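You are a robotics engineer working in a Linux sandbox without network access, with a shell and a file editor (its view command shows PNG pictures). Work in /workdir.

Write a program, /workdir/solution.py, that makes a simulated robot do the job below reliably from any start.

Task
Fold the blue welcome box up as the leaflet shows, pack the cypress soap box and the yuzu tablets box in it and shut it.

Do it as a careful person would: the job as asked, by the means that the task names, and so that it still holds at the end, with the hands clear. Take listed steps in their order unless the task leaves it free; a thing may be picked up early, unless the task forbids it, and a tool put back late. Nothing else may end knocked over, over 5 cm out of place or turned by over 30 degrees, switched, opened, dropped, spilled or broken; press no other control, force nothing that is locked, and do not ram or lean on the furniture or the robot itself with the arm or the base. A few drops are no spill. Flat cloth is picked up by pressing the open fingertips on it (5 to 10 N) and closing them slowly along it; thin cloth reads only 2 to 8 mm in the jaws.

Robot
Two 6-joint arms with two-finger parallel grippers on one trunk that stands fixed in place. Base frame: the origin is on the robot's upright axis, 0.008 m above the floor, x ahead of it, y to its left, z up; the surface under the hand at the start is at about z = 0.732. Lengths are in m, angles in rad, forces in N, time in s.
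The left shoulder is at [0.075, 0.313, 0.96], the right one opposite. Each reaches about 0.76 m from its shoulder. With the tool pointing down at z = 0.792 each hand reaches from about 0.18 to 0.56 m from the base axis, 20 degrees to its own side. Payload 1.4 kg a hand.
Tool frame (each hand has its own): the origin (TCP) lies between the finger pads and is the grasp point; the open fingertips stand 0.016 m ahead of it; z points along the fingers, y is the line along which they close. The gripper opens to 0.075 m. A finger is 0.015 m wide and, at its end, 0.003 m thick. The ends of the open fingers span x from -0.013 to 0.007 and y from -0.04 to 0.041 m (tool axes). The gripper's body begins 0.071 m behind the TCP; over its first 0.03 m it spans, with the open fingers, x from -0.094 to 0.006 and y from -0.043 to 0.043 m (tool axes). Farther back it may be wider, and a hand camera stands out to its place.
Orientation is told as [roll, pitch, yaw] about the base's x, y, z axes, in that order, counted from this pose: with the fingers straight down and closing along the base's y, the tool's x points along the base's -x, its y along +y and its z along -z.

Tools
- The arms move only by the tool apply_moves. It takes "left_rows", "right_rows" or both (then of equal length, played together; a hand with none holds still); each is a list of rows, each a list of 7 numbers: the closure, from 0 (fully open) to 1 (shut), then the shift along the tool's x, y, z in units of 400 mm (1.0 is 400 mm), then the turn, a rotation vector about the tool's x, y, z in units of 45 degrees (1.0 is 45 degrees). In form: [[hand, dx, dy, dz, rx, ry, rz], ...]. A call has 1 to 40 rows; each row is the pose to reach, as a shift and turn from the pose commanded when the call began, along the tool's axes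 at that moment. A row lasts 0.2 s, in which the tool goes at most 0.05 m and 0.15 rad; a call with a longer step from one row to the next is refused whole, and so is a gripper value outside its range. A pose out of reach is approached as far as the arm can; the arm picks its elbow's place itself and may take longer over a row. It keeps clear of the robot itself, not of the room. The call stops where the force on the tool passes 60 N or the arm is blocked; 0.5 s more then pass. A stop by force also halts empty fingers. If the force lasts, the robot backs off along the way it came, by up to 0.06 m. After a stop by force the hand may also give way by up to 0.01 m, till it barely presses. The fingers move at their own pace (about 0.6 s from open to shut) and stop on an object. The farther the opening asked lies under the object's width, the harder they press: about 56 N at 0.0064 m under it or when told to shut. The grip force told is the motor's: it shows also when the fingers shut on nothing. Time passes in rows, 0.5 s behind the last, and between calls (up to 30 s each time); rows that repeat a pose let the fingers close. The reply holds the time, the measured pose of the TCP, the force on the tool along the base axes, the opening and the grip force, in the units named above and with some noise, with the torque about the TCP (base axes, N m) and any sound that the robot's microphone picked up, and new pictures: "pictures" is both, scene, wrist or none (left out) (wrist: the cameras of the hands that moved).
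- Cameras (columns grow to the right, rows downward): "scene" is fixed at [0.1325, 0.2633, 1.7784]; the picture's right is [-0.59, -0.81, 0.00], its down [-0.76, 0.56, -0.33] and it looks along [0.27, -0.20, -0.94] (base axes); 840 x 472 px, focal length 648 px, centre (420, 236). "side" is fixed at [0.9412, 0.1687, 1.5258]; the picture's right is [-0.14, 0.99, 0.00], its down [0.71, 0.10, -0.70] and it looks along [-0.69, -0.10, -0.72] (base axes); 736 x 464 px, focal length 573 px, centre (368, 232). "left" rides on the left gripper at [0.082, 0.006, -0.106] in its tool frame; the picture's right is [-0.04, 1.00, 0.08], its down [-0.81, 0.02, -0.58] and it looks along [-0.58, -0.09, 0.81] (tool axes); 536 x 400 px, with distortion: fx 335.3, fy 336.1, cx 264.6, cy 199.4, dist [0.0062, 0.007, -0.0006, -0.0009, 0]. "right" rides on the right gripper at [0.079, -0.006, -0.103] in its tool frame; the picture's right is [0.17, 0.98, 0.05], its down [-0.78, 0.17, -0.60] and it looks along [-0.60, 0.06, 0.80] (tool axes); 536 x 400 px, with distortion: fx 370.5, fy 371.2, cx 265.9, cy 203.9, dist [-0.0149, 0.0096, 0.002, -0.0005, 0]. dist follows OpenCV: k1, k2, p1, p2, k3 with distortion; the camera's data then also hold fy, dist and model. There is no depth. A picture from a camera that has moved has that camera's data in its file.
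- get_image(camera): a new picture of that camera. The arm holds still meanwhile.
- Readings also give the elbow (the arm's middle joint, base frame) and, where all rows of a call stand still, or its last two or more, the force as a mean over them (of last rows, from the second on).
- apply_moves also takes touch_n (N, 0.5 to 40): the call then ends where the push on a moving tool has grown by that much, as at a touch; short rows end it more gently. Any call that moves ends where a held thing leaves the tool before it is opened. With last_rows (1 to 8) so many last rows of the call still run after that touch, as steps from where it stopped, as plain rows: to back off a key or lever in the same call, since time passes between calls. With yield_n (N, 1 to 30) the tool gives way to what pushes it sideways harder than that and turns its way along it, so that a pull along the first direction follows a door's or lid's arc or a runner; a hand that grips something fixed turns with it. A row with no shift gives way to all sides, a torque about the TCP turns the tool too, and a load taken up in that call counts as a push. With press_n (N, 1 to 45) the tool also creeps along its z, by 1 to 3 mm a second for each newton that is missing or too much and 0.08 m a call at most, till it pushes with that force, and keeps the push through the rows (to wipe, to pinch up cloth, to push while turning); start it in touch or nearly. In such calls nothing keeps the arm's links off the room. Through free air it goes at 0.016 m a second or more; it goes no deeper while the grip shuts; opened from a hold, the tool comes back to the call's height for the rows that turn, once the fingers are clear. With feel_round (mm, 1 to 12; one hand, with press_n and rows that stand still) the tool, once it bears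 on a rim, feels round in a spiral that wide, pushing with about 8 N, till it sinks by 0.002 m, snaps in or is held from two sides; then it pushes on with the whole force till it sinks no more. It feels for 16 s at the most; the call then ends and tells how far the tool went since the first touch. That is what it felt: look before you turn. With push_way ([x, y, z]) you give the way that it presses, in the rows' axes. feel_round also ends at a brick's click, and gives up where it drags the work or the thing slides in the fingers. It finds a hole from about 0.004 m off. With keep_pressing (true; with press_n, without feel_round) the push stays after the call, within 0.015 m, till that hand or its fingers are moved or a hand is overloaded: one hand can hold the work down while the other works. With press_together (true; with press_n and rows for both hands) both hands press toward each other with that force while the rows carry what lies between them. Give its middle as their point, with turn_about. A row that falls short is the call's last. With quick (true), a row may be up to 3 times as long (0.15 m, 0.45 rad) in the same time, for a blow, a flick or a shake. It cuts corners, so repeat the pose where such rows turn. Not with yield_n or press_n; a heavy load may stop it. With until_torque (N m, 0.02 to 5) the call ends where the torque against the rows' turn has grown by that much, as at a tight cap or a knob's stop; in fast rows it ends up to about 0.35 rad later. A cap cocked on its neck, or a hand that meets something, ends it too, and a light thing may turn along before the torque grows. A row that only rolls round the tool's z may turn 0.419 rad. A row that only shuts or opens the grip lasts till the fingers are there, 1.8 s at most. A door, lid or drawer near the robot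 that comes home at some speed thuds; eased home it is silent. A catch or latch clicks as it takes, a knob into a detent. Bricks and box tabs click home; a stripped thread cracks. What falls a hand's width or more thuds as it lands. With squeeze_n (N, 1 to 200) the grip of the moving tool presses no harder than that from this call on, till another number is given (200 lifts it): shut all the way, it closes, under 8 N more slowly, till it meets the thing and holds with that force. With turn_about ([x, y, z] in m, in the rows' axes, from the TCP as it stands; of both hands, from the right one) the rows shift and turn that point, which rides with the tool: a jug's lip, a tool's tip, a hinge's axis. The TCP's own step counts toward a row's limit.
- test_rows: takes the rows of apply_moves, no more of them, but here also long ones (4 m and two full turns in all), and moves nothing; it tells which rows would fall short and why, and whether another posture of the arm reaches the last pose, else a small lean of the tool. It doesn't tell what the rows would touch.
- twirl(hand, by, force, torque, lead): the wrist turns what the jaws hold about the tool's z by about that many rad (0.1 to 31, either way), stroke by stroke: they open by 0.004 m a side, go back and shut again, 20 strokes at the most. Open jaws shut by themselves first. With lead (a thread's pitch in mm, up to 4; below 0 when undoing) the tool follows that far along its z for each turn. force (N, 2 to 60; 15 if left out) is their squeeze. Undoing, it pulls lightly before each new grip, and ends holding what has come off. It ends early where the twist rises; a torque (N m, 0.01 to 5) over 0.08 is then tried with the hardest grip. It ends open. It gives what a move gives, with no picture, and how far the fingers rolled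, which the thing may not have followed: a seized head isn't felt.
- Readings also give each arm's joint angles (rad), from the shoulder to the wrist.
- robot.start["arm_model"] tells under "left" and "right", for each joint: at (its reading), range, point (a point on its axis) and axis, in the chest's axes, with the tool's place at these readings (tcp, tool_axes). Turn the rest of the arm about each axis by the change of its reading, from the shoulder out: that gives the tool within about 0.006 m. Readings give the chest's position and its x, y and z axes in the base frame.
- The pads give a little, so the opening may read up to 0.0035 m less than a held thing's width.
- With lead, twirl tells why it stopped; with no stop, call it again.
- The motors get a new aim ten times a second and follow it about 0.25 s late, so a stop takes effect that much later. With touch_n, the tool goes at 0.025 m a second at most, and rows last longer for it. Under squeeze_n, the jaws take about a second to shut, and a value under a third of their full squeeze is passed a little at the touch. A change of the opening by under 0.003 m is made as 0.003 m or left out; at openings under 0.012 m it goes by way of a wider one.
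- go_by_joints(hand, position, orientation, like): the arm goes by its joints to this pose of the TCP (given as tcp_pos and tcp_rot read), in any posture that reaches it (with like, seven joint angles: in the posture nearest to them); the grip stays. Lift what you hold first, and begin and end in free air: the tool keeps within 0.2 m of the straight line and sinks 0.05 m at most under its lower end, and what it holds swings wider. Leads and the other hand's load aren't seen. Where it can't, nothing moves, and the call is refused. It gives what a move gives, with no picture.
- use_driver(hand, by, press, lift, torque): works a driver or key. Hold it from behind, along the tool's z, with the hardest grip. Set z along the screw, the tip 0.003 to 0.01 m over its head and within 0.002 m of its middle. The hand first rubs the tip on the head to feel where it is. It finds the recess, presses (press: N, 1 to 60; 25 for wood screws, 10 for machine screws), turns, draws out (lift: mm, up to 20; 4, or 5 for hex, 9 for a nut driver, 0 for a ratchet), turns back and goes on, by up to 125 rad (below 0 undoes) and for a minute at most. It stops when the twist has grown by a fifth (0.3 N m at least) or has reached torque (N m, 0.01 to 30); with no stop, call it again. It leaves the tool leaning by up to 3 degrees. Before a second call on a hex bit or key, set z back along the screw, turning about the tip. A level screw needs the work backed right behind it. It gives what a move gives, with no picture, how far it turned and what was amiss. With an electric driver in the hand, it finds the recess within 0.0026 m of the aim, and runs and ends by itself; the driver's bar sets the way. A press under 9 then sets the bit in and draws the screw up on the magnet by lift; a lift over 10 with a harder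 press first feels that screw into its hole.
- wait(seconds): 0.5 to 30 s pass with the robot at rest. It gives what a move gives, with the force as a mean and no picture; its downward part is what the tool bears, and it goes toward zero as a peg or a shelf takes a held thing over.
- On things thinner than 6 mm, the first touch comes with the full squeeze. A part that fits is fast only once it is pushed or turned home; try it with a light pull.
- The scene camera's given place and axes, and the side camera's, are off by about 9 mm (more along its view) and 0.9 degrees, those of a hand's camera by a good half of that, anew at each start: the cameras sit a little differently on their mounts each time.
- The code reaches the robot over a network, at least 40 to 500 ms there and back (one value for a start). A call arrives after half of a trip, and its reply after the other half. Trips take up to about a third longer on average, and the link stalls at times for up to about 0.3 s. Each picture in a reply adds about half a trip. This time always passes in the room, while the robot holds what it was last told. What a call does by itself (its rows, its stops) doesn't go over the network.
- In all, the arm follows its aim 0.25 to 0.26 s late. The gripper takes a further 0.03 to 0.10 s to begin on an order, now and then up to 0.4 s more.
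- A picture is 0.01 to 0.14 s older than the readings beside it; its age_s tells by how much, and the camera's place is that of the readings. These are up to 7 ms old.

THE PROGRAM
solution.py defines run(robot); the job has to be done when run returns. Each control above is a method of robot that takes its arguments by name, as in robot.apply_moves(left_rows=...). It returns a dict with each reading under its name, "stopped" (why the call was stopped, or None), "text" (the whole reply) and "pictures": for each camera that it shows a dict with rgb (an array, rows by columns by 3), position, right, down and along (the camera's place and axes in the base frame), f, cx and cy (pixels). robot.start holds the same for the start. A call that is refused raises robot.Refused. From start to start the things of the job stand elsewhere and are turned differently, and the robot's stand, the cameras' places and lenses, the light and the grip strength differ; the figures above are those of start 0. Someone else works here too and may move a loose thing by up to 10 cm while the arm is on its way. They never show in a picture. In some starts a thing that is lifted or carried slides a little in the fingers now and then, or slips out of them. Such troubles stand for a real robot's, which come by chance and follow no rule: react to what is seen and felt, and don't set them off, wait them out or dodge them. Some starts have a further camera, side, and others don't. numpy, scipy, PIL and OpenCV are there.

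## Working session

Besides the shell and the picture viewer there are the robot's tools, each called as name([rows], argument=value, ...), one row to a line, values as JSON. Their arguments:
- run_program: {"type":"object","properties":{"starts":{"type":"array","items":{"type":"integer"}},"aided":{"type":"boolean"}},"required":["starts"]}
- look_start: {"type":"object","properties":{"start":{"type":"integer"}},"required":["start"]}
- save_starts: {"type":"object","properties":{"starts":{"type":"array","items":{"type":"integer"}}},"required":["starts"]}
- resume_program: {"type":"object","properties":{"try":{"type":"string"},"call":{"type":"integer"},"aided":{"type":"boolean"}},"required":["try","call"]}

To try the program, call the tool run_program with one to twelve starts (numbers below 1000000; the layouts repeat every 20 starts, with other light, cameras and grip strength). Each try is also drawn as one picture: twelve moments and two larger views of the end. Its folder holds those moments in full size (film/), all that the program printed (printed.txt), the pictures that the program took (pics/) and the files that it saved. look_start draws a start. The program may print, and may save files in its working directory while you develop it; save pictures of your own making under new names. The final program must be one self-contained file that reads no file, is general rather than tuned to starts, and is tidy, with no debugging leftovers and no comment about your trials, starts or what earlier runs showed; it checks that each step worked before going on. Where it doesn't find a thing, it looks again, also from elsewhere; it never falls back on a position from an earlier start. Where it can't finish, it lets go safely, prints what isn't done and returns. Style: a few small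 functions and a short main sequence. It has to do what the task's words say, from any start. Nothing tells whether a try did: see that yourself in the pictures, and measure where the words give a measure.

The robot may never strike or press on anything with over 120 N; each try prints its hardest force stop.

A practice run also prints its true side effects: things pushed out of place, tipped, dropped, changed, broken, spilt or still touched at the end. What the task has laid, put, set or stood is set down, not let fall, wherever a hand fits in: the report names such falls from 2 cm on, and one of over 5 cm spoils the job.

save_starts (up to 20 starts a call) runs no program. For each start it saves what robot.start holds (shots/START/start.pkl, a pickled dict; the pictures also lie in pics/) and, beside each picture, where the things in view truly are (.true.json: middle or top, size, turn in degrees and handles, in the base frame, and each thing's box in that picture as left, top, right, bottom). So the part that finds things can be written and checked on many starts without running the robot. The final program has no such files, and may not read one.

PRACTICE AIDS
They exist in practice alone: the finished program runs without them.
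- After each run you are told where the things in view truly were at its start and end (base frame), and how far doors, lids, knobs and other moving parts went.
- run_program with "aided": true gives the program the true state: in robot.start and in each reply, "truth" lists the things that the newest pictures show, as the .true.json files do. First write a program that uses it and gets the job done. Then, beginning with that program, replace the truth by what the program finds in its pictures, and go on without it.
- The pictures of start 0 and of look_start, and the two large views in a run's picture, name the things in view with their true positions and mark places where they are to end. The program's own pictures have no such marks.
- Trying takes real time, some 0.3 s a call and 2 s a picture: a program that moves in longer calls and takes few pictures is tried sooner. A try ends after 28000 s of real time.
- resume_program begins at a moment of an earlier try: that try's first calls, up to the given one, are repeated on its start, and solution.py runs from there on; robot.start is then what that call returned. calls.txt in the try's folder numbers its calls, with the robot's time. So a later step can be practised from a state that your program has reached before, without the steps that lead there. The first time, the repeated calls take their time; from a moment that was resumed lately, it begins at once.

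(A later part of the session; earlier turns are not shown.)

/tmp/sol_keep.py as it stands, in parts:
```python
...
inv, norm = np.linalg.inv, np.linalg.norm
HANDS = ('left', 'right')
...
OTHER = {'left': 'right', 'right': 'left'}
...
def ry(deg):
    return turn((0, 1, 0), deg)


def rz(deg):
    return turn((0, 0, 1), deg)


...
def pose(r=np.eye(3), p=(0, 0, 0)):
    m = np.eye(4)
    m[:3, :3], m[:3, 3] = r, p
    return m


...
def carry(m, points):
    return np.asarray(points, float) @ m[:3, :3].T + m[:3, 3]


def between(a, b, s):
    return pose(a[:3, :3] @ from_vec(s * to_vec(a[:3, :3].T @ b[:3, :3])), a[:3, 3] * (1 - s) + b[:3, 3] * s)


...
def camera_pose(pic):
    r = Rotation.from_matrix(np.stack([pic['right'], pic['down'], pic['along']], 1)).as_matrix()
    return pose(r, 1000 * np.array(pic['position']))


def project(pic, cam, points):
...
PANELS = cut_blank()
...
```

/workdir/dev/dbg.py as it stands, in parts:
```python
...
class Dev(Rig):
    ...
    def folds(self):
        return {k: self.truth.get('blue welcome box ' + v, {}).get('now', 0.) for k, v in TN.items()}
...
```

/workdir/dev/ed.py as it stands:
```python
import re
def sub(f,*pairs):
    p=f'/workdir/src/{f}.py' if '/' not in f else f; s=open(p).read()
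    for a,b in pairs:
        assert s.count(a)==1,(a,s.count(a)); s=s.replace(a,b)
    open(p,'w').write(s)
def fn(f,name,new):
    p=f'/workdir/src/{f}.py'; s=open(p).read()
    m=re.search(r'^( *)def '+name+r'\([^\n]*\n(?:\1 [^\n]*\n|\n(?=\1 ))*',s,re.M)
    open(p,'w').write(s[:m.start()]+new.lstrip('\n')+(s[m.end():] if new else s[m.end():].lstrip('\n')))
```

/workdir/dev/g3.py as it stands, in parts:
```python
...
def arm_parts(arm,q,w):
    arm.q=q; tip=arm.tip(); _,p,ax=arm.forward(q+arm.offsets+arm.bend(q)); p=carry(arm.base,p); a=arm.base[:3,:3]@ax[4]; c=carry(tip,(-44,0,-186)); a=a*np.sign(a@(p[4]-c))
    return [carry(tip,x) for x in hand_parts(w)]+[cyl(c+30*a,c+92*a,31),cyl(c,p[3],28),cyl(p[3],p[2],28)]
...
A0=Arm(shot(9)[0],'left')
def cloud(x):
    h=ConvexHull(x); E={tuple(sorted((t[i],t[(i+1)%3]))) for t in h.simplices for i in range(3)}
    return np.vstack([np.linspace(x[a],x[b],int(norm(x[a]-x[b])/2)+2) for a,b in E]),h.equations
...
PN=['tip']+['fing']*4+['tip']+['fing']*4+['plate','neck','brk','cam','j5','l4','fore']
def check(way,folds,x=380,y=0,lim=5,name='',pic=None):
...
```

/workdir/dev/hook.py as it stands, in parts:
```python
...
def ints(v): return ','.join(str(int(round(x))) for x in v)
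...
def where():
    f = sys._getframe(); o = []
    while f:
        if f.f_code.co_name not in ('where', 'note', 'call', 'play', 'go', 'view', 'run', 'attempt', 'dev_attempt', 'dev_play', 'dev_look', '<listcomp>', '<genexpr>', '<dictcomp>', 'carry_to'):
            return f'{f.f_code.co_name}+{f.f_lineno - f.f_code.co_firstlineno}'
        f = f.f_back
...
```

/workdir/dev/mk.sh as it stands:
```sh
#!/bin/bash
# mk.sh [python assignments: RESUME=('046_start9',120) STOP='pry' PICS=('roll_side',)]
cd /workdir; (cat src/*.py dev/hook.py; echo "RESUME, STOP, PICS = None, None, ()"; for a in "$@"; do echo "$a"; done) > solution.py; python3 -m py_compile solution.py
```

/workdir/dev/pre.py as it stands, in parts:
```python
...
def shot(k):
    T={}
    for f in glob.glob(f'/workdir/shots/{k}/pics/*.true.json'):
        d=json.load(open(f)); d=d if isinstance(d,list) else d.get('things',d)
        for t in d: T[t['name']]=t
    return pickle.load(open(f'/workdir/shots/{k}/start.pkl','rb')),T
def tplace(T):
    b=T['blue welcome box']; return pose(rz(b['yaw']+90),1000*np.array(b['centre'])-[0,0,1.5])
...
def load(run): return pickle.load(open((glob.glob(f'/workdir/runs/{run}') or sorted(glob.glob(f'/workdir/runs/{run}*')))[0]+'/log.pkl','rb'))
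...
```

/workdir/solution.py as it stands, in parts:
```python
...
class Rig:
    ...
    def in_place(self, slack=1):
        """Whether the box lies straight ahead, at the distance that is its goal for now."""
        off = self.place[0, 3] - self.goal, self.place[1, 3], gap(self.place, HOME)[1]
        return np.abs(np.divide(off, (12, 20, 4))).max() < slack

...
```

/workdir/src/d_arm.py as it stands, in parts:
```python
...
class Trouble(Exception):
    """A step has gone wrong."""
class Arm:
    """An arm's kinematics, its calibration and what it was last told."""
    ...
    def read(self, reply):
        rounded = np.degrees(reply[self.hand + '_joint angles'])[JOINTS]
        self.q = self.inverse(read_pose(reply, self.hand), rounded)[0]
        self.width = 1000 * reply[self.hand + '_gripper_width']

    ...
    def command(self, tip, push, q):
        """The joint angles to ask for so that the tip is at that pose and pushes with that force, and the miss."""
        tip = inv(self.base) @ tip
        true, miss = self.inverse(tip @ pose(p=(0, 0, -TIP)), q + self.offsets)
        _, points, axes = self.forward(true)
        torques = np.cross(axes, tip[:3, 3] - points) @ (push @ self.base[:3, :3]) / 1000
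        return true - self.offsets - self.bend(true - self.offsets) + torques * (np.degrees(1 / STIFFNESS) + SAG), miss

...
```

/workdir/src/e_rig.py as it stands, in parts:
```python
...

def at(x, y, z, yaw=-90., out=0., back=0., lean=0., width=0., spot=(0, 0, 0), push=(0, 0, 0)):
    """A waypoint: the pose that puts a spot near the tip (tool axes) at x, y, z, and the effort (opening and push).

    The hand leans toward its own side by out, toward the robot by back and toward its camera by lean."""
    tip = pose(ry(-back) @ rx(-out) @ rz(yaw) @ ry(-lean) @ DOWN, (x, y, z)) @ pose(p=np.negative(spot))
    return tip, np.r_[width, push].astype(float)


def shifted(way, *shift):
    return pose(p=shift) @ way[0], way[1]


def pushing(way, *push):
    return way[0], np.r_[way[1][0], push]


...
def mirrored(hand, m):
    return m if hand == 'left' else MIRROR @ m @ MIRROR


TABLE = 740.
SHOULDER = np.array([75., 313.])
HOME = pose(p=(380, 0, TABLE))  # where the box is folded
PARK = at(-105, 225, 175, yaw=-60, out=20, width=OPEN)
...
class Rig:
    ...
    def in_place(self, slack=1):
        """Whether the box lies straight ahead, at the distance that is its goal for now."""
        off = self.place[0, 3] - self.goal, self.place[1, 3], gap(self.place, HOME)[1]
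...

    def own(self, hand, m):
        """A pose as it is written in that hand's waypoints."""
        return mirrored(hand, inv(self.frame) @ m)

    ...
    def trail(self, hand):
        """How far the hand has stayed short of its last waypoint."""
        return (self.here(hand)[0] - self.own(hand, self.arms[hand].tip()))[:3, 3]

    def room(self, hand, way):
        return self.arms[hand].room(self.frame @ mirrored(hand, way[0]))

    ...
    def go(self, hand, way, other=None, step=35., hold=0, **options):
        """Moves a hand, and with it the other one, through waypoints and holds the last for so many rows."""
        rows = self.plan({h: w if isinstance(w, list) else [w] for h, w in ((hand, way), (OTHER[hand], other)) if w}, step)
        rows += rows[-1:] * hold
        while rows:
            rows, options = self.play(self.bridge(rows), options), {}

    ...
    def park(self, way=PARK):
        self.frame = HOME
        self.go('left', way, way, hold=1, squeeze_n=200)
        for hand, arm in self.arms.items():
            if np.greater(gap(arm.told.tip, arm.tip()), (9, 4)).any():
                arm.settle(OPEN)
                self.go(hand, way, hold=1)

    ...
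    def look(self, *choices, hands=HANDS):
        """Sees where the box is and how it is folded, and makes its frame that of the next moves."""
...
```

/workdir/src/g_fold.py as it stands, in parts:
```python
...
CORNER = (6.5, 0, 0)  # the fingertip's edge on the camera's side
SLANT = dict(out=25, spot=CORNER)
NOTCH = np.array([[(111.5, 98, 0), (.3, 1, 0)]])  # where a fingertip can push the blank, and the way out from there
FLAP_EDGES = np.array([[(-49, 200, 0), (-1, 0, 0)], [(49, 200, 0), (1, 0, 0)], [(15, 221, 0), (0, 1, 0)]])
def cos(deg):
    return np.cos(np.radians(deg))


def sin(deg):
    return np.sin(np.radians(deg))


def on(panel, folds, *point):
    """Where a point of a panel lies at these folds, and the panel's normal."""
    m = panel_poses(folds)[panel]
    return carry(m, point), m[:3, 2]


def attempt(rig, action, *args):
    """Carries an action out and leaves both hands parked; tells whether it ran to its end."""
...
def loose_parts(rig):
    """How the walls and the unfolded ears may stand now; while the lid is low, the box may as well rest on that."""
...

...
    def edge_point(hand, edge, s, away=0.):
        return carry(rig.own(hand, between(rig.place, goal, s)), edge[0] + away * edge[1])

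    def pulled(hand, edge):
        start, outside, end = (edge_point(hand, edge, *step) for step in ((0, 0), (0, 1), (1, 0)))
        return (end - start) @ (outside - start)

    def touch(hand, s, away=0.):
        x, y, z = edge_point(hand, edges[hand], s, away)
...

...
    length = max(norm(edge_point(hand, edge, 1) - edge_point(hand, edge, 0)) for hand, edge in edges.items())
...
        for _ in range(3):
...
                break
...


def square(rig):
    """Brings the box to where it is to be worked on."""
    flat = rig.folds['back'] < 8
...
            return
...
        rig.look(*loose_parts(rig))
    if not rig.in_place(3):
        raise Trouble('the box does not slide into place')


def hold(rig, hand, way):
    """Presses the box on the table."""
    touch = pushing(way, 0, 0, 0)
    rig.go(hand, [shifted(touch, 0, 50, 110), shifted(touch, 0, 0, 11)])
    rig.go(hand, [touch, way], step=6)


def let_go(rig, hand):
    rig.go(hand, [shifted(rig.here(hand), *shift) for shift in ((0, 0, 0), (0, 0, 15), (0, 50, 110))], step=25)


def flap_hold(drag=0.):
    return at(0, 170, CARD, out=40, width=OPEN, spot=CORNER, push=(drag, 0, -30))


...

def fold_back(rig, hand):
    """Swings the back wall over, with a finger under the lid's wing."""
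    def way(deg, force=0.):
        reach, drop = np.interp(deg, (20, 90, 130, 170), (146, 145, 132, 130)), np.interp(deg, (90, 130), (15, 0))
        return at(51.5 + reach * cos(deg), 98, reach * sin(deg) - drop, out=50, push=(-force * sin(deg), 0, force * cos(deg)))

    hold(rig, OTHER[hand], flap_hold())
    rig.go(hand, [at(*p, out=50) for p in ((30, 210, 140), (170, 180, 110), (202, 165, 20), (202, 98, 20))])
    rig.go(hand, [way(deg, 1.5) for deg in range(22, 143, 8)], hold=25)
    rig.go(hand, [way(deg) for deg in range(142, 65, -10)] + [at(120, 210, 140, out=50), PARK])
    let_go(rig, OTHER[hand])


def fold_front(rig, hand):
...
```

```bash
cd /workdir; cat > /tmp/e.py <<'E'
exec(open('/workdir/dev/ed.py').read())
fn('g_fold','slide','''def slide(rig, flat):
    """Pushes the box by its edges; each fingertip glides on the table and pushes the harder the more it trails."""
    def edge_point(hand, edge, s, away=0.):
        return carry(rig.own(hand, between(rig.place, goal, s)), edge[0] + away * edge[1])

    def pulled(hand, edge):
        start, outside, end = (edge_point(hand, edge, *step) for step in ((0, 0), (0, 1), (1, 0)))
        return (end - start) @ (outside - start)

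    def touch(hand, s, away=0.):
        x, y, z = edge_point(hand, edges[hand], s, away)
        return at(x, y, z, back=np.interp(norm(HOME[:2, 3] + (x, y) - SHOULDER), (450, 660), (-15, 40)), **SLANT)

    rig.frame, goal = HOME, pose(p=(rig.goal, 0 if flat else np.clip(rig.place[1, 3], -30, 30), TABLE))
    edges = {hand: min(NOTCH if flat else FLAP_EDGES, key=lambda edge: pulled(hand, edge)) for hand in HANDS}
    length = max(norm(edge_point(hand, edge, 1) - edge_point(hand, edge, 0)) for hand, edge in edges.items())
    rig.go('left', *([shifted(touch(hand, 0, 14), *up) for up in ((0, 30, 80), (0, 0, 12), (0, 0, 0))] for hand in HANDS))
    rig.go('left', *(pushing(touch(hand, 0, 14), 0, 0, -5) for hand in HANDS))
    drags, end = np.zeros((2, 2)), 1 + 5 / length
    for s in (*np.linspace(0, end, 2 + int(length / 12)), end):
        for _ in range(3):
            rig.go('left', *(pushing(touch(hand, s), *drag, -5) for hand, drag in zip(HANDS, drags)), step=8)
            trails = np.array([rig.trail(hand)[:2] for hand in HANDS])
            drags = np.clip(drags + .14 * trails, -7, 7)
            if np.abs(trails).max() < 13:
                break
        if np.abs(trails).max() > 35:
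            raise Trouble('a fingertip jams on the table')
    rig.go('left', *([shifted(touch(hand, end, 4), 0, z / 3, z) for z in (0, 15, 80)] for hand in HANDS))
''')
fn('g_fold','square','''def square(rig):
    """Brings the box to where it is to be worked on."""
    flat = rig.folds['back'] < 8
    for _ in range(5):
        if rig.in_place(1 if flat else (1, 2, 1)):
            return
        attempt(rig, slide, flat)
        rig.look(*loose_parts(rig))
    if not rig.in_place(3):
        raise Trouble('the box does not slide into place')
''')
sub('e_rig',("return np.abs(np.divide(off, (12, 20, 4))).max() < slack","return np.all(np.abs(off) < np.multiply(slack, (12, 20, 4)))"))
E
python3 /tmp/e.py && python3 - <<'E'
exec(open('/workdir/dev/g3.py').read())
L=load('062_start7'); arms={}
for h,v in L['arms'].items(): arms[h]=Arm.__new__(Arm); vars(arms[h]).update(v)
e=[e for e in L['log'] if e['kind']=='move' and e['n']==161][0]
P=arm_parts(arms['left'],e['qs']['left'],0)
for n,p in zip(PN,P):
    if n not in('tip','fing'): print(n,ints(p.min(0)-(0,0,740)),ints(p.max(0)-(0,0,740)))
pics=[x for x in L['log'] if x['kind']=='pic' and x['n']<161][-3:]
O=[]
for x in pics:
    im=x['pic']['rgb'][...,::-1].copy()
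    for p in P[10:]:
        uv=project(x['pic'],x['camera'],p)
        if x['cam']!='left': cv2.polylines(im,[cv2.convexHull(np.int32(uv))],True,(0,255,0),1)
    O.append(cv2.resize(im,(int(im.shape[1]*400/im.shape[0]),400)))
cv2.imwrite('/workdir/v/m.png',np.hstack([O[0],O[2]]))
print(os.listdir('/workdir/runs/062_start7/film'), 'side' in shot(7)[0]['pictures'], [k for k in range(40) if 'side' in shot(k)[0]['pictures']])
E
```

```text
plate 485,165,92 569,247,182
neck 495,195,122 555,317,237
brk 520,250,59 530,327,148
cam 505,301,39 543,346,82
j5 551,242,170 619,306,235
l4 489,247,194 552,303,271
fore 280,246,244 530,311,407
['04_470s.png', '10_927s.png', '09_858s.png', '06_704s.png', '05_599s.png', '00_0s.png', '02_194s.png', '07_805s.png', '11_983s.png', '03_307s.png', '08_835s.png', '01_76s.png'] True [0, 1, 2, 3, 4, 5, 6, 7, 8, 9, 10, 11, 12, 13, 14, 15, 16, 17, 18, 19, 20, 21, 22, 23, 24, 25, 26, 27, 28, 29, 30, 31, 32, 33, 34, 35, 36, 37, 38, 39]
```

View /workdir/v/m.png

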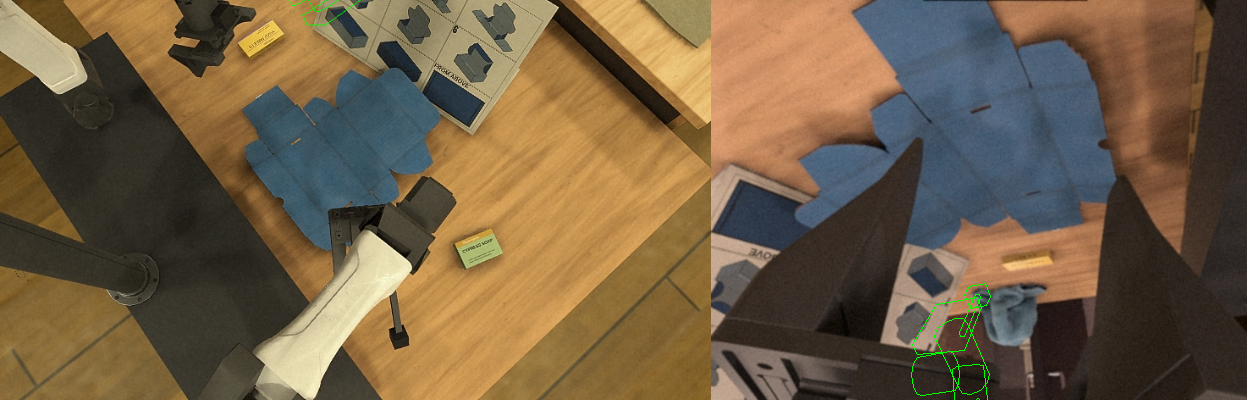

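```bash
cd /workdir; cat > dev/leaf.py <<'E'
# clearance of every action to the leaflet in all layouts (mock rig)
exec(open('/workdir/dev/g3.py').read())
FEET=np.array([(581,215,529,-211),(710,250,658,-169),(677,266,703,-175),(600,228,529,-182),(735,199,606,-211),(648,370,603,-63),(465,447,594,50),(510,302,632,-108),(616,225,571,-195),(681,244,642,-185),(681,421,674,-21),(577,463,565,50),(603,354,532,-66),(690,128,539,-275),(629,260,710,-143),(603,399,642,12),(677,354,661,-66),(652,234,613,-185),(581,470,619,34),(694,260,684,-175)],float).reshape(-1,2,2)
s0=shot(0)[0]; pic=s0['pictures']['scene']; cam=camera_pose(pic)
def ray(u,v): return cam[:3,:3]@[(u-pic['cx'])/pic['f'],(v-pic['cy'])/pic['f'],1]
def ground(u,v): r=ray(u,v); return cam[:3,3]+r*(732-cam[2,3])/r[2]
a,b=ground(292,226),ground(499,118); d=(b-a)/norm(b-a); r=ray(208,72); top=cam[:3,3]+r*((a-cam[:3,3])@d)/(r@d)
LEAN,LEN=np.degrees(np.arctan2(norm((top-a)[:2]),(top-a)[2])),norm(top-a)
LP=[pose(rz(np.degrees(np.arctan2(*(f[1]-f[0])*(1,-1))))@ry(LEAN),(*f.mean(0),TABLE)) for f in FEET]
def clear(pts,k):
    p=carry(inv(LP[k]),pts); side=np.maximum(np.abs(p[:,1])-212,p[:,2]-LEN)
    return np.where(side>0,np.hypot(side,np.maximum(-p[:,0],0)),np.maximum(-p[:,0],side)).min()
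class Mock(Rig):
    def __init__(s,x,y=0):
        s.arms={h:Arm(s0,h) for h in HANDS}; s.frame=HOME; s.place=pose(p=(x,y,TABLE)); s.folds=dict.fromkeys(PANELS,0.); s.goal=x; s.rec=[]; s.heard=''; s.park(); s.rec=[]; s.frame=s.place
    def play(s,rows,options):
        f=sys._getframe(2)
        for row in rows:
            for h,r in row.items():
                a=s.arms[h]; a.told=r; a.q=a.command(r.tip,np.zeros(3),r.q)[0]; a.width=max(9,r.effort[0]); s.rec.append((f'{f.f_code.co_name}+{f.f_lineno-f.f_code.co_firstlineno}',h,arm_parts(a,a.q,a.width)))
        return []
    def look(s,*a,**k): s.frame=s.place
GOALS=[266,324,373,282,274,267,267,282,306,325,344,269,266,266,352,277,341,283,331,342]
def test(name,xs,folds,action,*args,lim=15):
    o=[]
    for x in sorted(set(xs)):
        m=Mock(x); m.folds.update(folds); action(m,*args); P=[(t,h,np.vstack([cloud(p)[0][::4] for p in parts[10:]]+parts[:10])) for t,h,parts in m.rec if max(p[:,0].max() for p in parts)>490]
        for k in range(20):
            if xs[k]==x and P:
                c,t,h,p=min(((clear(p,k),t,h,p) for t,h,p in P),key=lambda e:e[0])
                if c<lim: w=p[np.argmin([clear(q[None],k) for q in p])]; o.append(f'{k}:{c:.0f}({t[-8:]} {h[0]} {ints(w-(0,0,TABLE))})')
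    print(name,args,' '.join(o))
if __name__=='__main__':
    print('lean',LEAN,LEN,a,b)
    X1=[int(np.clip(g+45,340,380)//20*20) for g in GOALS]; X2=[380]*20; W=dict(back=82,front=82)
    test('pry',X1,{},pry,'right',-38,45); test('pry',X1,{},pry,'left',-38,45)
    for h in HANDS:
        test('back',X1,{},fold_back,h); test('press',X2,W,press_wall,h,1); test('ear',X2,W,fold_ear,h,'back'); test('roll',X2,W,roll_side,h); test('wing',X2,W,fold_wing,h); test('lid',X2,W,close_lid,h)
E
time python3 dev/leaf.py
```

```text
lean 98.8650209286219 408.54039890096317 [573.4 213.8 732. ] [ 528.3 -204.4  732. ]
pry ('right', -38, 45) 2:-43(pry+11 r 323,-52,14) 10:-4(pry+10 r 360,5,45) 14:-42(pry+11 r 323,-52,14) 16:-16(pry+11 r 339,-14,35) 19:-42(pry+11 r 323,-40,14)
pry ('left', -38, 45) 2:-43(pry+11 l 323,40,14) 10:-40(pry+11 l 323,52,14) 14:-39(pry+11 l 323,40,14) 16:-39(pry+11 l 323,52,14) 19:-42(pry+11 l 323,52,14)
back ('left',) 0:9(d_back+7 l 536,169,15) 3:7(d_back+7 l 536,169,15) 4:-13(d_back+7 l 536,169,15) 5:-3(d_back+7 l 524,323,15) 6:9(d_back+7 l 536,102,15) 7:10(d_back+7 l 536,102,15) 8:3(d_back+7 l 536,169,15) 11:8(d_back+7 l 524,323,15) 12:4(d_back+7 l 524,323,15) 13:-10(d_back+7 l 536,169,15) 15:-0(d_back+7 l 536,102,15) 17:-2(d_back+7 l 536,169,15) 1:-9(d_back+7 l 550,256,15) 9:-3(d_back+7 l 556,169,15) 18:6(d_back+7 l 556,102,15) 2:-2(d_back+7 l 576,102,15) 10:-3(d_back+7 l 564,323,15) 14:2(d_back+7 l 576,102,15) 16:-2(d_back+7 l 564,323,15) 19:-3(d_back+7 l 576,169,15)
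press ('left', 1) 0:10(s_home+7 l 395,25,35) 1:-9(s_home+7 l 395,25,35) 2:-11(s_home+7 l 395,25,35) 3:9(s_home+7 l 395,25,35) 4:-7(s_home+7 l 395,25,35) 5:1(s_home+7 l 395,25,35) 6:4(s_home+7 l 395,25,35) 7:5(s_home+7 l 395,25,35) 8:4(s_home+7 l 395,25,35) 9:-6(s_home+7 l 395,25,35) 10:-8(s_home+7 l 395,25,35) 12:11(s_home+7 l 395,25,35) 13:-2(s_home+7 l 395,25,35) 14:-8(s_home+7 l 395,25,35) 15:-3(s_home+7 l 395,25,35) 16:-7(s_home+7 l 395,25,35) 17:-2(s_home+7 l 395,25,35) 18:0(s_home+7 l 395,25,35) 19:-11(s_home+7 l 395,25,35)
ear ('left', 'back') 0:-8(ld_ear+9 l 453,123,10) 1:-27(ld_ear+9 l 453,123,10) 2:-26(ld_ear+9 l 453,123,10) 3:-9(ld_ear+9 l 453,123,10) 4:-28(ld_ear+9 l 453,123,10) 5:-16(ld_ear+9 l 453,123,10) 6:-7(ld_ear+9 l 453,123,10) 7:-6(ld_ear+9 l 453,123,10) 8:-13(ld_ear+9 l 453,123,10) 9:-23(ld_ear+9 l 453,123,10) 10:-24(ld_ear+9 l 453,123,10) 11:-7(ld_ear+9 l 453,123,10) 12:-7(ld_ear+9 l 453,123,10) 13:-24(ld_ear+9 l 453,123,10) 14:-21(ld_ear+9 l 453,123,10) 15:-17(ld_ear+9 l 453,123,10) 16:-23(ld_ear+9 l 453,123,10) 17:-19(ld_ear+9 l 453,123,10) 18:-14(ld_ear+9 l 453,123,10) 19:-26(ld_ear+9 l 453,123,10)
roll ('left',) 1:8(l_side+6 l 448,50,45) 2:7(l_side+6 l 448,50,45) 4:9(l_side+6 l 448,50,45) 9:11(l_side+6 l 448,50,45) 10:9(l_side+6 l 448,50,45) 13:14(l_side+6 l 448,50,45) 14:11(l_side+6 l 448,50,45) 16:11(l_side+6 l 448,50,45) 19:7(l_side+6 l 448,50,45)
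wing ('left',) 
lid ('left',) 
back ('right',) 0:14(d_back+7 r 536,-102,15) 3:14(d_back+7 r 536,-102,15) 4:-1(d_back+7 r 536,-102,15) 7:1(d_back+7 r 536,-102,15) 8:8(d_back+7 r 536,-102,15) 13:5(d_back+7 r 536,-102,15) 17:2(d_back+7 r 536,-102,15) 1:-2(d_back+7 r 556,-102,15) 9:0(d_back+7 r 556,-102,15) 2:-4(d_back+7 r 576,-169,15) 14:-6(d_back+7 r 576,-169,15) 19:-2(d_back+7 r 576,-102,15)
press ('right', 1) 0:11(s_home+7 r 395,-25,35) 1:-8(s_home+7 r 395,-25,35) 2:-11(s_home+7 r 395,-25,35) 3:10(s_home+7 r 395,-25,35) 4:-5(s_home+7 r 395,-25,35) 5:2(s_home+7 r 395,-25,35) 6:7(s_home+7 r 395,-25,35) 7:3(s_home+7 r 395,-25,35) 8:5(s_home+7 r 395,-25,35) 9:-6(s_home+7 r 395,-25,35) 10:7(s_home+7 r 407,-15,40) 12:13(s_home+7 r 395,-25,35) 13:0(s_home+7 r 395,-25,35) 14:-9(s_home+7 r 395,-25,35) 15:-4(s_home+7 r 395,-25,35) 16:-7(s_home+7 r 395,-25,35) 17:-1(s_home+7 r 395,-25,35) 19:-10(s_home+7 r 395,-25,35)
ear ('right', 'back') 0:-3(ld_ear+9 r 453,-123,10) 1:-21(ld_ear+9 r 454,-123,11) 2:-28(ld_ear+9 r 453,-123,10) 3:-3(ld_ear+9 r 453,-123,10) 4:-16(ld_ear+9 r 453,-123,10) 7:-17(ld_ear+9 r 453,-123,10) 8:-9(ld_ear+9 r 453,-123,10) 9:-20(ld_ear+9 r 453,-123,10) 13:-10(ld_ear+9 r 453,-123,10) 14:-28(ld_ear+9 r 453,-123,10) 17:-15(ld_ear+9 r 453,-123,10) 19:-26(ld_ear+9 r 453,-123,10)
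roll ('right',) 1:10(l_side+6 r 448,-50,45) 2:6(l_side+6 r 448,-50,45) 4:14(l_side+6 r 448,-50,45) 9:13(l_side+6 r 448,-50,45) 14:8(l_side+6 r 448,-50,45) 16:12(l_side+6 r 448,-50,45) 19:8(l_side+6 r 448,-50,45)
wing ('right',) 
lid ('right',) 
real	0m18.020s
user	0m17.882s
sys	0m0.067s
```

```bash
cd /workdir; python3 - <<'E'
s=open('dev/leaf.py').read()
s=s.replace("top=cam[:3,3]+r*((a-cam[:3,3])@d)/(r@d)","o=cam[:3,3]-a; top=cam[:3,3]+r*np.roots([r@r,2*r@o,o@o-297**2]).min()")
open('dev/leaf.py','w').write(s)
E
python3 dev/leaf.py | cut -c1-420
```

```text
lean 34.69342748968396 296.9999999999999 [573.4 213.8 732. ] [ 528.3 -204.4  732. ]
pry ('right', -38, 45) 
pry ('left', -38, 45) 
back ('left',) 6:-34(d_back+7 l 560,323,15) 7:-24(d_back+7 l 560,289,15)
press ('left', 1) 
ear ('left', 'back') 
roll ('left',) 
wing ('left',) 
lid ('left',) 
back ('right',) 0:-3(d_back+7 r 583,-200,69) 3:-5(d_back+7 r 548,-169,15) 13:-2(d_back+7 r 560,-256,15)
press ('right', 1) 
ear ('right', 'back') 
roll ('right',) 
wing ('right',) 
lid ('right',) 
```

```bash
cd /workdir; cat > /tmp/e.py <<'E'
exec(open('/workdir/dev/ed.py').read())
sub('e_rig',("out=0., back=0., lean=0., width=0.","out=0., back=0., lean=0., swing=0., width=0."),
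('''toward the robot by back and toward its camera by lean."""
    tip = pose(ry(-back)''','''toward the robot by back and toward its camera by lean; swing turns the
    leaning hand about the upright."""
    tip = pose(rz(swing) @ ry(-back)'''))
fn('g_fold','fold_back','''def fold_back(rig, hand):
    """Swings the back wall over, with a finger under the lid's wing; the hand is turned away from the leaflet."""
    def way(deg, force=0.):
        reach, drop = np.interp(deg, (40, 70, 90, 130, 170), (148, 145, 145, 132, 130)), np.interp(deg, (90, 130), (15, 0))
        return at(51.5 + reach * cos(deg), 98, reach * sin(deg) - drop, out=50, swing=np.interp(deg, (40, 70), (20, 0)),
                  push=(-force * sin(deg), 0, force * cos(deg)))

    hold(rig, OTHER[hand], flap_hold())
    rig.go(hand, [at(*p, out=50, swing=20) for p in ((30, 210, 140), (160, 175, 110), (182, 160, 20), (204, 98, 20))])
    rig.go(hand, [way(deg, 1.5) for deg in range(22, 143, 8)], hold=25)
    rig.go(hand, [way(deg) for deg in range(142, 65, -10)] + [at(120, 210, 140, out=50), PARK])
    let_go(rig, OTHER[hand])
''')
E
python3 /tmp/e.py; python3 - <<'E'
__name__='x'; exec(open('/workdir/dev/leaf.py').read())
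X1=[int(np.clip(g+45,340,380)//20*20) for g in GOALS]
test('back',X1,{},fold_back,'left',lim=35)
for d in (16,22,30,40):
  for sw,r in ((0,146),(20,148)): check(at(51.5+r*cos(d),98,r*sin(d)-15,out=50,swing=sw),dict(back=d),340,name=f'{d} {sw}')
check(at(204,98,20,out=50,swing=20),dict(back=14),340); check(at(182,160,20,out=50,swing=20),dict(back=14),340)
m=Mock(340); fold_back(m,'left'); P=np.vstack([p for t,h,ps in m.rec for p in ps[10:]]); P=P[P[:,2]<TABLE+24]; print(P.min(0),P.max(0))
E
grep -n "^0 .*fold_back" runs/062_start7/trace.txt | head -2; grep -n "^0 .* slide" runs/062_start4/trace.txt | head -1
```

```text
back ('left',) 0:24(d_back+8 l 548,104,15) 3:33(d_back+8 l 548,104,15) 6:25(d_back+8 l 507,253,15) 7:23(d_back+8 l 507,253,15) 11:24(d_back+8 l 548,104,15) 12:19(d_back+8 l 548,104,15)
16 0 lw/tip -2 | low cam 21  
16 20 lw/tip -2 | low cam 21  
22 0 lw/tip -2   
22 20 lw/tip -2   
30 0 lw/tip -2   
30 20 lw/tip -2   
40 0 lw/tip -2   
40 20 lw/tip -2   
 lw/fing 1 | low cam 15  
  | low cam 15  
[451.  240.2 755.4] [506.9 314.5 755.4]
122:0 158 fold_back left
125:0 161 ! fold_back+7 the left forearm leant on something, up to 20 N
34:0 63 slide 
```

```bash
cd /workdir; cat > /tmp/e.py <<'E'
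exec(open('/workdir/dev/ed.py').read())
sub('g_fold',("""        return at(51.5 + reach * cos(deg), 98, reach * sin(deg) - drop, out=50, swing=np.interp(deg, (40, 70), (20, 0)),
""","""        swing = np.interp(deg, (40, 70), (20, 0))
        return at(51.5 + reach * cos(deg), 98, reach * sin(deg) - drop, out=50 - swing / 5, swing=swing,
"""),("at(*p, out=50, swing=20)","at(*p, out=46, swing=20)"),("(182, 160, 20), (204, 98, 20)","(184, 160, 20), (206, 98, 20)"))
E
python3 /tmp/e.py && dev/mk.sh "RESUME=('062_start7',158)" "STOP='fold_front'" && tail -2 solution.py
```

```text
RESUME=('062_start7',158)
STOP='fold_front'
```

resume_program(try="062_start7", call=158, aided=true)

```text
start 7: the program ran to its end; ended at 339 s after 27 calls; force stops 0; side effects: none; picture: runs/063_start7/film.png
truly, at the start (base frame, m): blue welcome box middle [0.351, -0.049, 0.735], turned -125.0 degrees; cypress soap box middle [0.482, -0.322, 0.743], turned -16.0 degrees; blue welcome box inside top [0.354, -0.051, 0.736], turned -125.0 degrees; yuzu tablets box middle [0.414, 0.289, 0.741], turned -123.0 degrees; blue welcome box left front ear middle [0.35, 0.089, 0.735], turned to -0.0 degrees (shut 90.0, open 0.0); blue welcome box front wall middle [0.285, -0.003, 0.735], turned to 0.0 degrees (shut 90.0, open 0.0); blue welcome box left outer wall middle [0.421, 0.052, 0.735], turned to -0.0 degrees (shut 90.0, open 0.0); blue welcome box left wall top middle [0.439, 0.078, 0.735], turned to -0.0 degrees (shut 90.0, open 0.0); blue welcome box left inner wall middle [0.457, 0.104, 0.735], turned to -0.0 degrees (shut 90.0, open 0.0); blue welcome box left back ear middle [0.48, -0.002, 0.735], turned to 0.0 degrees (shut 90.0, open 0.0); blue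 welcome box right front ear middle [0.221, -0.095, 0.735], turned to -0.0 degrees (shut 90.0, open 0.0); blue welcome box back wall middle [0.417, -0.095, 0.735], turned to -0.0 degrees (shut 90.0, open 0.0); blue welcome box right outer wall middle [0.28, -0.149, 0.735], turned to -0.0 degrees (shut 90.0, open 0.0); blue welcome box left lid wing middle [0.541, -0.056, 0.735], turned to 0.0 degrees (shut 90.0, open 0.0); blue welcome box right wall top middle [0.262, -0.175, 0.735], turned to -0.0 degrees (shut 90.0, open 0.0); blue welcome box right back ear middle [0.351, -0.186, 0.735], turned to 0.0 degrees (shut 90.0, open 0.0)
truly, at the end (base frame, m): blue welcome box middle [0.381, -0.017, 0.735], turned -90.0 degrees; cypress soap box middle [0.482, -0.322, 0.743], turned -16.0 degrees; blue welcome box inside top [0.385, -0.017, 0.736], turned -90.0 degrees; yuzu tablets box middle [0.415, 0.312, 0.741], turned -180.0 degrees; blue welcome box right front ear middle [0.303, -0.129, 0.743], turned to 0.0 degrees (shut 90.0, open 0.0); blue welcome box right inner wall middle [0.381, -0.203, 0.735], turned to 0.4 degrees (shut 90.0, open 0.0); blue welcome box left inner wall middle [0.382, 0.17, 0.735], turned to 0.0 degrees (shut 90.0, open 0.0); blue welcome box right wall top middle [0.381, -0.171, 0.735], turned to -0.4 degrees (shut 90.0, open 0.0); blue welcome box right lid wing middle [0.455, -0.12, 0.84], turned to 0.0 degrees (shut 90.0, open 0.0); blue welcome box left front ear middle [0.304, 0.096, 0.743], turned to 0.9 degrees (shut 90.0, open 0.0); blue welcome box right outer wall middle [0.381, -0.139, 0.735], turned to 0.0 degrees (shut 90.0, open 0.0); blue welcome box left wall top middle [0.382, 0.138, 0.735], turned to -0.0 degrees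 (shut 90.0, open 0.0); blue welcome box left lid wing middle [0.456, 0.086, 0.84], turned to 1.5 degrees (shut 90.0, open 0.0); blue welcome box left outer wall middle [0.382, 0.106, 0.735], turned to 0.0 degrees (shut 90.0, open 0.0); blue welcome box right back ear middle [0.439, -0.129, 0.761], turned to -1.3 degrees (shut 90.0, open 0.0); blue welcome box left back ear middle [0.44, 0.096, 0.761], turned to -1.3 degrees (shut 90.0, open 0.0)
truly, parts that move: blue welcome box left front ear turns from 90 (shut) to 0 (open) degrees: -0 at the start, -0 to 0.9 on the way, 0.9 at the end; blue welcome box front wall turns from 90 (shut) to 0 (open) degrees: 0 at the start, 0 to 17 on the way, 17 at the end; blue welcome box left outer wall turns from 90 (shut) to 0 (open) degrees: -0 at the start, -0 to 0.6 on the way, 0 at the end; blue welcome box left wall top turns from 90 (shut) to 0 (open) degrees: -0 at the start, -0.1 to 0.1 on the way, -0 at the end; blue welcome box left inner wall turns from 90 (shut) to 0 (open) degrees: -0 at the start, -0 to -0 on the way, 0 at the end; blue welcome box left back ear turns from 90 (shut) to 0 (open) degrees: 0 at the start, -2.5 to 3.5 on the way, -1.3 at the end; blue welcome box right front ear turns from 90 (shut) to 0 (open) degrees: -0 at the start, -0 to -0 on the way, 0 at the end; blue welcome box back wall turns from 90 (shut) to 0 (open) degrees: -0 at the start, -0 to 77.2 on the way, 77.2 at the end
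STOP 283 s
```

```bash
cd /workdir; cut -c3-150 runs/063*/trace.txt; dev/mk.sh "RESUME=('062_start4',63)" "STOP='fold_front'" && tail -2 solution.py
```

```text
158 slide 
159 slide+16 || l -109,181,4 e1,1,2 r -96,208,4 e2,-1,1
160 slide+17 || l -109,181,4 e1,1,2 r -96,208,4 e3,0,1
161 slide+21 || l -107,183,4 e-11,2,1 r -95,209,3 e-10,1,1
162 slide+21 || l -105,184,4 e-22,3,1 r -94,209,3 e-19,1,0
163 slide+21 |box 3,1,1| l -94,183,4 e-11,2,2 r -76,207,3 e-1,0,0
164 slide+21 |box 38,-7,-4| l -45,177,6 e25,-5,3 r -57,208,3 e8,1,1
165 slide+21 |box 39,-7,-4| l -48,176,4 e22,-5,2 r -57,207,4 e8,0,1
166 slide+21 |box 39,-7,-4| l -50,176,4 e20,-5,2 r -58,208,3 e7,1,1
167 slide+21 |box 39,-7,-4| l -49,178,4 e8,-4,1 r -57,208,3 e-3,1,1
168 slide+21 |box 39,-7,-4| l -48,179,4 e-5,-3,1 r -56,208,3 e-12,2,1
169 slide+21 |box 42,-7,-2| l -50,180,4 e-7,-1,1 r -47,206,3 e-3,0,1
170 slide+28 |box 44,-8,-1| l -52,205,81 e-5,-3,-2 r -51,232,80 e-2,-1,-2
171 park+2 |box 44,-8,-1| l -104,223,176 e1,-2,1 r -104,226,173 e1,1,-2
174   look 383,-19,1 e1,0,0 front17-1 back15+5
174 fold_back left
175 hold+3 back=20|| r 3,165,17 e3,0,-1
176 hold+4 || r -7,167,1 e-7,2,-7
177 fold_back+9 || l 207,99,29 e1,1,9
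178 fold_back+10 lid=9 lbe=-2 lw=8 rbe=-2|| l -45,98,84 e7,0,3
179 fold_back+10 || l -45,98,84 e7,0,3
180 fold_back+11 back=77 lid=1|| l -105,225,176 e0,0,1
181 let_go+1 lw=2|| r -1,215,117 e-1,0,0
182 park+2 || l -105,225,175 e0,0,0 r -103,225,176 e2,0,1
185   look 383,-19,1 e1,1,0 back77-1
185 STOP
RESUME=('062_start4',63)
STOP='fold_front'
```

resume_program(try="062_start4", call=63, aided=true)

```text
start 4: the program ran to its end; ended at 405 s after 219 calls; force stops 0; side effects: none; picture: runs/064_start4/film.png
truly, at the start (base frame, m): blue welcome box middle [0.308, -0.063, 0.748], turned -111.0 degrees; cypress soap box middle [0.447, -0.425, 0.757], turned -121.0 degrees; blue welcome box inside top [0.312, -0.065, 0.75], turned -111.0 degrees; yuzu tablets box middle [0.563, 0.277, 0.754], turned -95.0 degrees; blue welcome box right outer wall middle [0.265, -0.178, 0.748], turned to -0.0 degrees (shut 90.0, open 0.0); blue welcome box right back ear middle [0.342, -0.196, 0.748], turned to 0.0 degrees (shut 90.0, open 0.0); blue welcome box right wall top middle [0.253, -0.208, 0.748], turned to -0.0 degrees (shut 90.0, open 0.0); blue welcome box right inner wall middle [0.242, -0.238, 0.748], turned to -0.0 degrees (shut 90.0, open 0.0); blue welcome box right front ear middle [0.194, -0.141, 0.748], turned to -0.0 degrees (shut 90.0, open 0.0); blue welcome box back wall middle [0.383, -0.092, 0.748], turned to -0.0 degrees (shut 90.0, open 0.0); blue welcome box right lid wing middle [0.421, -0.216, 0.748], turned to 0.0 degrees (shut 90.0, open 0.0); blue welcome box front wall middle [0.233, -0.035, 0.748], turned to 0.0 degrees (shut 90.0, open 0.0); blue welcome box lid middle [0.457, -0.119, 0.748], turned to -0.0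 degrees (shut 90.0, open 0.0); blue welcome box left back ear middle [0.421, 0.014, 0.748], turned to 0.0 degrees (shut 90.0, open 0.0); blue welcome box left outer wall middle [0.351, 0.051, 0.748], turned to -0.0 degrees (shut 90.0, open 0.0); blue welcome box tuck flap middle [0.528, -0.146, 0.748], turned to -0.0 degrees (shut 90.0, open 0.0)
truly, at the end (base frame, m): blue welcome box middle [0.395, -0.02, 0.749], turned -88.0 degrees; cypress soap box middle [0.447, -0.425, 0.757], turned -121.0 degrees; blue welcome box inside top [0.399, -0.02, 0.75], turned -88.0 degrees; yuzu tablets box middle [0.563, 0.277, 0.754], turned -95.0 degrees; blue welcome box right front ear middle [0.32, -0.135, 0.756], turned to 0.0 degrees (shut 90.0, open 0.0); blue welcome box right inner wall middle [0.4, -0.206, 0.748], turned to 0.0 degrees (shut 90.0, open 0.0); blue welcome box left inner wall middle [0.389, 0.166, 0.749], turned to 0.0 degrees (shut 90.0, open 0.0); blue welcome box left front ear middle [0.313, 0.09, 0.756], turned to 1.0 degrees (shut 90.0, open 0.0); blue welcome box right wall top middle [0.399, -0.175, 0.748], turned to -0.0 degrees (shut 90.0, open 0.0); blue welcome box left wall top middle [0.39, 0.135, 0.749], turned to -0.0 degrees (shut 90.0, open 0.0); blue welcome box right outer wall middle [0.398, -0.143, 0.749], turned to -0.0 degrees (shut 90.0, open 0.0); blue welcome box right lid wing middle [0.481, -0.121, 0.852], turned to 0.1 degrees (shut 90.0, open 0.0); blue welcome box left lid wing middle [0.474, 0.085, 0.852], turned to 1.4 degrees (shut 90.0, open 0.0); blue welcome box left outer wall middle [0.391, 0.102, 0.749], turned to 0.0 degrees (shut 90.0, open 0.0); blue welcome box right back ear middle [0.458, -0.131, 0.775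], turned to -1.2 degrees (shut 90.0, open 0.0); blue welcome box left back ear middle [0.452, 0.094, 0.775], turned to -1.2 degrees (shut 90.0, open 0.0)
truly, parts that move: blue welcome box right outer wall turns from 90 (shut) to 0 (open) degrees: -0 at the start, -0 to -0 on the way, -0 at the end; blue welcome box right back ear turns from 90 (shut) to 0 (open) degrees: 0 at the start, -2.9 to 0.2 on the way, -1.2 at the end; blue welcome box right wall top turns from 90 (shut) to 0 (open) degrees: -0 at the start, -0.4 to -0 on the way, -0 at the end; blue welcome box right inner wall turns from 90 (shut) to 0 (open) degrees: -0 at the start, -0 to 0.5 on the way, 0 at the end; blue welcome box right front ear turns from 90 (shut) to 0 (open) degrees: -0 at the start, -0 to -0 on the way, 0 at the end; blue welcome box back wall turns from 90 (shut) to 0 (open) degrees: -0 at the start, -0 to 77.4 on the way, 77.4 at the end; blue welcome box right lid wing turns from 90 (shut) to 0 (open) degrees: 0 at the start, 0 to 0.2 on the way, 0.1 at the end; blue welcome box front wall turns from 90 (shut) to 0 (open) degrees: 0 at the start, 0 to 39.5 on the way, 15 at the end
STOP 419 s
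```

```bash
cd /workdir; grep -vE "^1 [0-9]+ (pry|park|hold|let_go)" runs/064*/trace.txt | cut -c3-120 | sed 's/slide+//' | head -70
```

```text
63 slide 
64 16 || l 68,2,5 e1,0,2 r -7,197,4 e2,1,1
65 17 || l 67,3,2 e0,1,-1 r -7,198,3 e1,1,0
66 21 || l 66,2,2 e8,11,-1 r -7,196,2 e1,14,0
67 21 || l 66,1,2 e7,10,-1 r -7,195,3 e1,13,0
68 21 || l 65,0,2 e6,9,-1 r -9,178,3 e-1,-3,1
69 21 || l 52,-7,3 e-1,-9,0 r -9,176,3 e-2,3,1
70 21 || l 52,-6,3 e3,-18,0 r -8,174,3 e-3,9,0
71 21 || l 52,-4,2 e4,-16,-1 r -8,172,4 e-3,8,1
72 21 || l 52,-3,1 e4,-15,-2 r -8,170,4 e-3,6,1
73 21 |box -6,5,2| l 50,7,1 e7,-16,-1 r -2,145,6 e1,-10,4
74 21 |box -6,5,2| l 50,8,1 e6,-15,-2 r -2,145,6 e1,-10,3
75 21 |box -6,5,2| l 49,8,1 e6,-15,-2 r -2,146,6 e1,-9,3
76 21 |box -6,4,3| l 48,12,1 e11,-23,-1 r -3,145,6 e-1,-1,3
77 21 |box -6,4,3| l 48,12,1 e10,-22,-2 r -3,145,6 e-1,-1,3
78 21 |box -6,4,3| l 48,12,1 e10,-22,-2 r -3,145,6 e-1,-1,3
79 21 |box -9,1,5| l 45,23,1 e13,-22,-2 r -3,143,5 e-2,7,3
80 21 |box -9,1,5| l 44,23,1 e13,-22,-2 r -2,140,6 e-1,3,3
81 21 |box -10,0,5| l 44,23,1 e13,-22,-2 r 0,134,6 e0,-3,3
82 21 |box -10,-1,5| l 41,34,1 e15,-21,-2 r 0,130,6 e0,3,3
83 21 |box -10,-1,5| l 41,36,1 e15,-20,-2 r 0,129,6 e0,1,3
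84 21 |box -10,-1,5| l 41,36,1 e15,-20,-2 r 2,122,6 e2,-5,4
85 21 |box -10,-1,5| l 37,48,1 e17,-18,-2 r 3,118,6 e1,1,3
86 21 |box -10,-1,5| l 37,48,1 e17,-18,-2 r 3,117,6 e2,0,3
87 21 |box -10,-1,5| l 37,48,1 e17,-18,-2 r 3,117,6 e2,-1,3
88 21 |box -10,-1,5| l 33,60,1 e20,-16,-2 r 3,115,5 e1,7,3
89 21 |box -10,-1,5| l 33,60,1 e20,-16,-2 r 3,115,6 e1,7,3
90 21 |box -10,-1,5| l 33,60,1 e20,-16,-2 r 3,114,6 e1,6,3
91 21 |box -11,1,5| l 29,68,1 e22,-18,-2 r 3,102,6 e0,4,3
92 21 |box -11,1,5| l 28,68,1 e21,-18,-2 r 3,81,7 e0,-17,5
93 21 |box -11,1,5| l 28,68,1 e21,-18,-2 r 5,81,6 e2,-17,4
94 21 |box -11,1,5| l 23,79,1 e22,-17,-1 r 4,80,6 e0,-8,3
95 21 |box -11,1,5| l 22,79,1 e22,-17,-1 r 4,80,5 e1,-8,3
96 21 |box -11,1,5| l 22,79,1 e22,-17,-1 r 5,82,6 e2,-6,3
97 21 |box -11,1,5| l 22,79,1 e22,-17,-1 r 4,83,5 e1,-5,2
98 21 |box -11,1,5| l 22,79,1 e22,-17,-1 r 5,83,5 e1,-5,3
99 21 |box -11,1,5| l 22,79,1 e22,-17,-1 r 5,83,5 e2,-5,3
100 28 |box -12,1,6| l 0,126,80 e-2,-1,-3 r 2,116,80 e-2,-3,-2
104   look 290,-52,-15 e1,1,-1 back-0-1
104 slide 
105 16 || l 53,20,6 e2,0,4 r -4,185,4 e2,1,1
106 17 || l 53,22,2 e1,2,0 r -4,185,3 e2,1,0
107 21 || l 51,21,2 e8,12,-1 r -4,183,2 e2,13,0
108 21 || l 51,20,2 e7,12,-1 r -4,183,2 e3,13,0
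109 21 || l 50,19,2 e7,11,0 r -4,182,3 e3,13,0
110 21 || l 37,11,3 e-2,-8,0 r -7,161,3 e-2,1,0
111 21 |box -3,2,2| l 37,13,3 e3,-18,0 r -7,155,3 e-3,5,0
112 21 |box -3,2,2| l 37,15,2 e3,-16,0 r -7,154,3 e-3,5,0
113 21 |box -4,2,2| l 38,16,2 e4,-14,-1 r -7,154,3 e-3,4,1
114 21 |box -5,8,2| l 36,23,2 e7,-19,-1 r -5,141,5 e-3,1,2
115 21 |box -5,8,2| l 35,24,1 e6,-18,-1 r -4,140,5 e-2,0,3
116 21 |box -5,8,2| l 35,26,1 e6,-16,-1 r -4,140,5 e-2,0,3
117 21 |box -7,11,3| l 32,32,1 e9,-21,-1 r -2,127,6 e-1,-2,4
118 21 |box -7,11,3| l 32,32,1 e9,-21,-2 r 6,115,7 e7,-15,4
119 21 |box -7,11,3| l 32,32,1 e9,-21,-1 r 6,115,6 e7,-15,3
120 21 |box -8,10,4| l 31,40,1 e13,-24,-1 r 6,114,6 e5,-5,3
121 21 |box -8,10,4| l 31,40,1 e13,-24,-1 r 5,114,6 e5,-5,3
122 21 |box -8,10,4| l 31,40,1 e13,-24,-1 r 5,114,6 e5,-5,3
123 21 |box -9,8,5| l 28,53,1 e15,-22,-1 r 4,113,5 e2,4,2
124 21 |box -9,8,5| l 27,54,1 e15,-21,-2 r 4,113,5 e2,4,3
125 21 |box -9,8,5| l 27,54,1 e15,-21,-2 r 4,113,5 e2,4,3
126 21 |box -10,8,5| l 23,65,1 e17,-20,-1 r 4,111,5 e1,13,2
127 21 |box -10,8,5| l 23,66,1 e16,-20,-1 r 3,109,5 e0,10,2
128 21 |box -10,8,5| l 23,66,1 e16,-20,-1 r 1,103,6 e-2,5,3
129 21 |box -11,9,5| l 18,77,1 e17,-19,-1 r -2,94,6 e-6,6,3
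130 21 |box -11,9,5| l 18,77,1 e17,-19,-1 r -4,72,6 e-8,-16,4
131 21 |box -11,9,5| l 18,77,1 e17,-19,-1 r -3,74,6 e-7,-14,3
132 21 |box -11,9,5| l 18,77,1 e17,-19,-1 r -2,75,6 e-6,-13,3
133 21 |box -11,9,5| l 18,77,1 e17,-19,-1 r -2,76,6 e-5,-11,3
134 21 |box -11,9,5| l 18,77,1 e17,-19,-1 r -2,77,6 e-5,-11,3
```

```bash
cd /workdir; cat > /tmp/k.py <<'E'
exec(open('/workdir/dev/g3.py').read())
R=[]
for k in range(20):
    s,T=shot(k); P=tplace(T); P[2,3]=TABLE; A0.base=np.eye(4)
    for h in HANDS:
        q=carry(mirrored(h,P),(118,122,0)); r={b:A0.room(at(*q,yaw=0,back=b,spot=CORNER)[0]) for b in range(0,61,5)}; ok=[b for b in r if r[b]>8]
        R.append((round(norm(q[:2]-SHOULDER)),f'{k}{h[0]}:{min(ok)}-{max(ok)}' if ok else f'{k}{h[0]} none'))
print(' '.join(f'{a}={b}' for a,b in sorted(R)))
E
python3 /tmp/k.py
```

```text
271=13r:0-20 306=12r:0-10 314=4r:0-55 315=6l:0-55 318=7r:0-55 324=15l:0-55 333=11l:0-55 349=0r:0-60 349=5r:0-30 352=17r:0-60 359=3l:0-60 364=14r:0-60 376=0l:0-60 377=8r:0-60 387=5l:0-60 394=18r:0-60 394=1r:0-60 408=2l:0-60 416=12l:0-60 419=9l:0-60 443=19r:0-60 450=16r:0-60 450=9r:0-60 453=10l:0-60 454=13l:0-60 463=3r:0-60 466=8l:0-60 470=11r:0-60 476=17l:0-60 486=16l:0-60 492=4l:5-60 495=18l:5-60 518=6r:5-60 527=10r:15-60 538=19l:15-60 547=15r:20-60 548=1l:20-60 552=7l:20-60 581=2r:25-60 638=14l:45-60
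```

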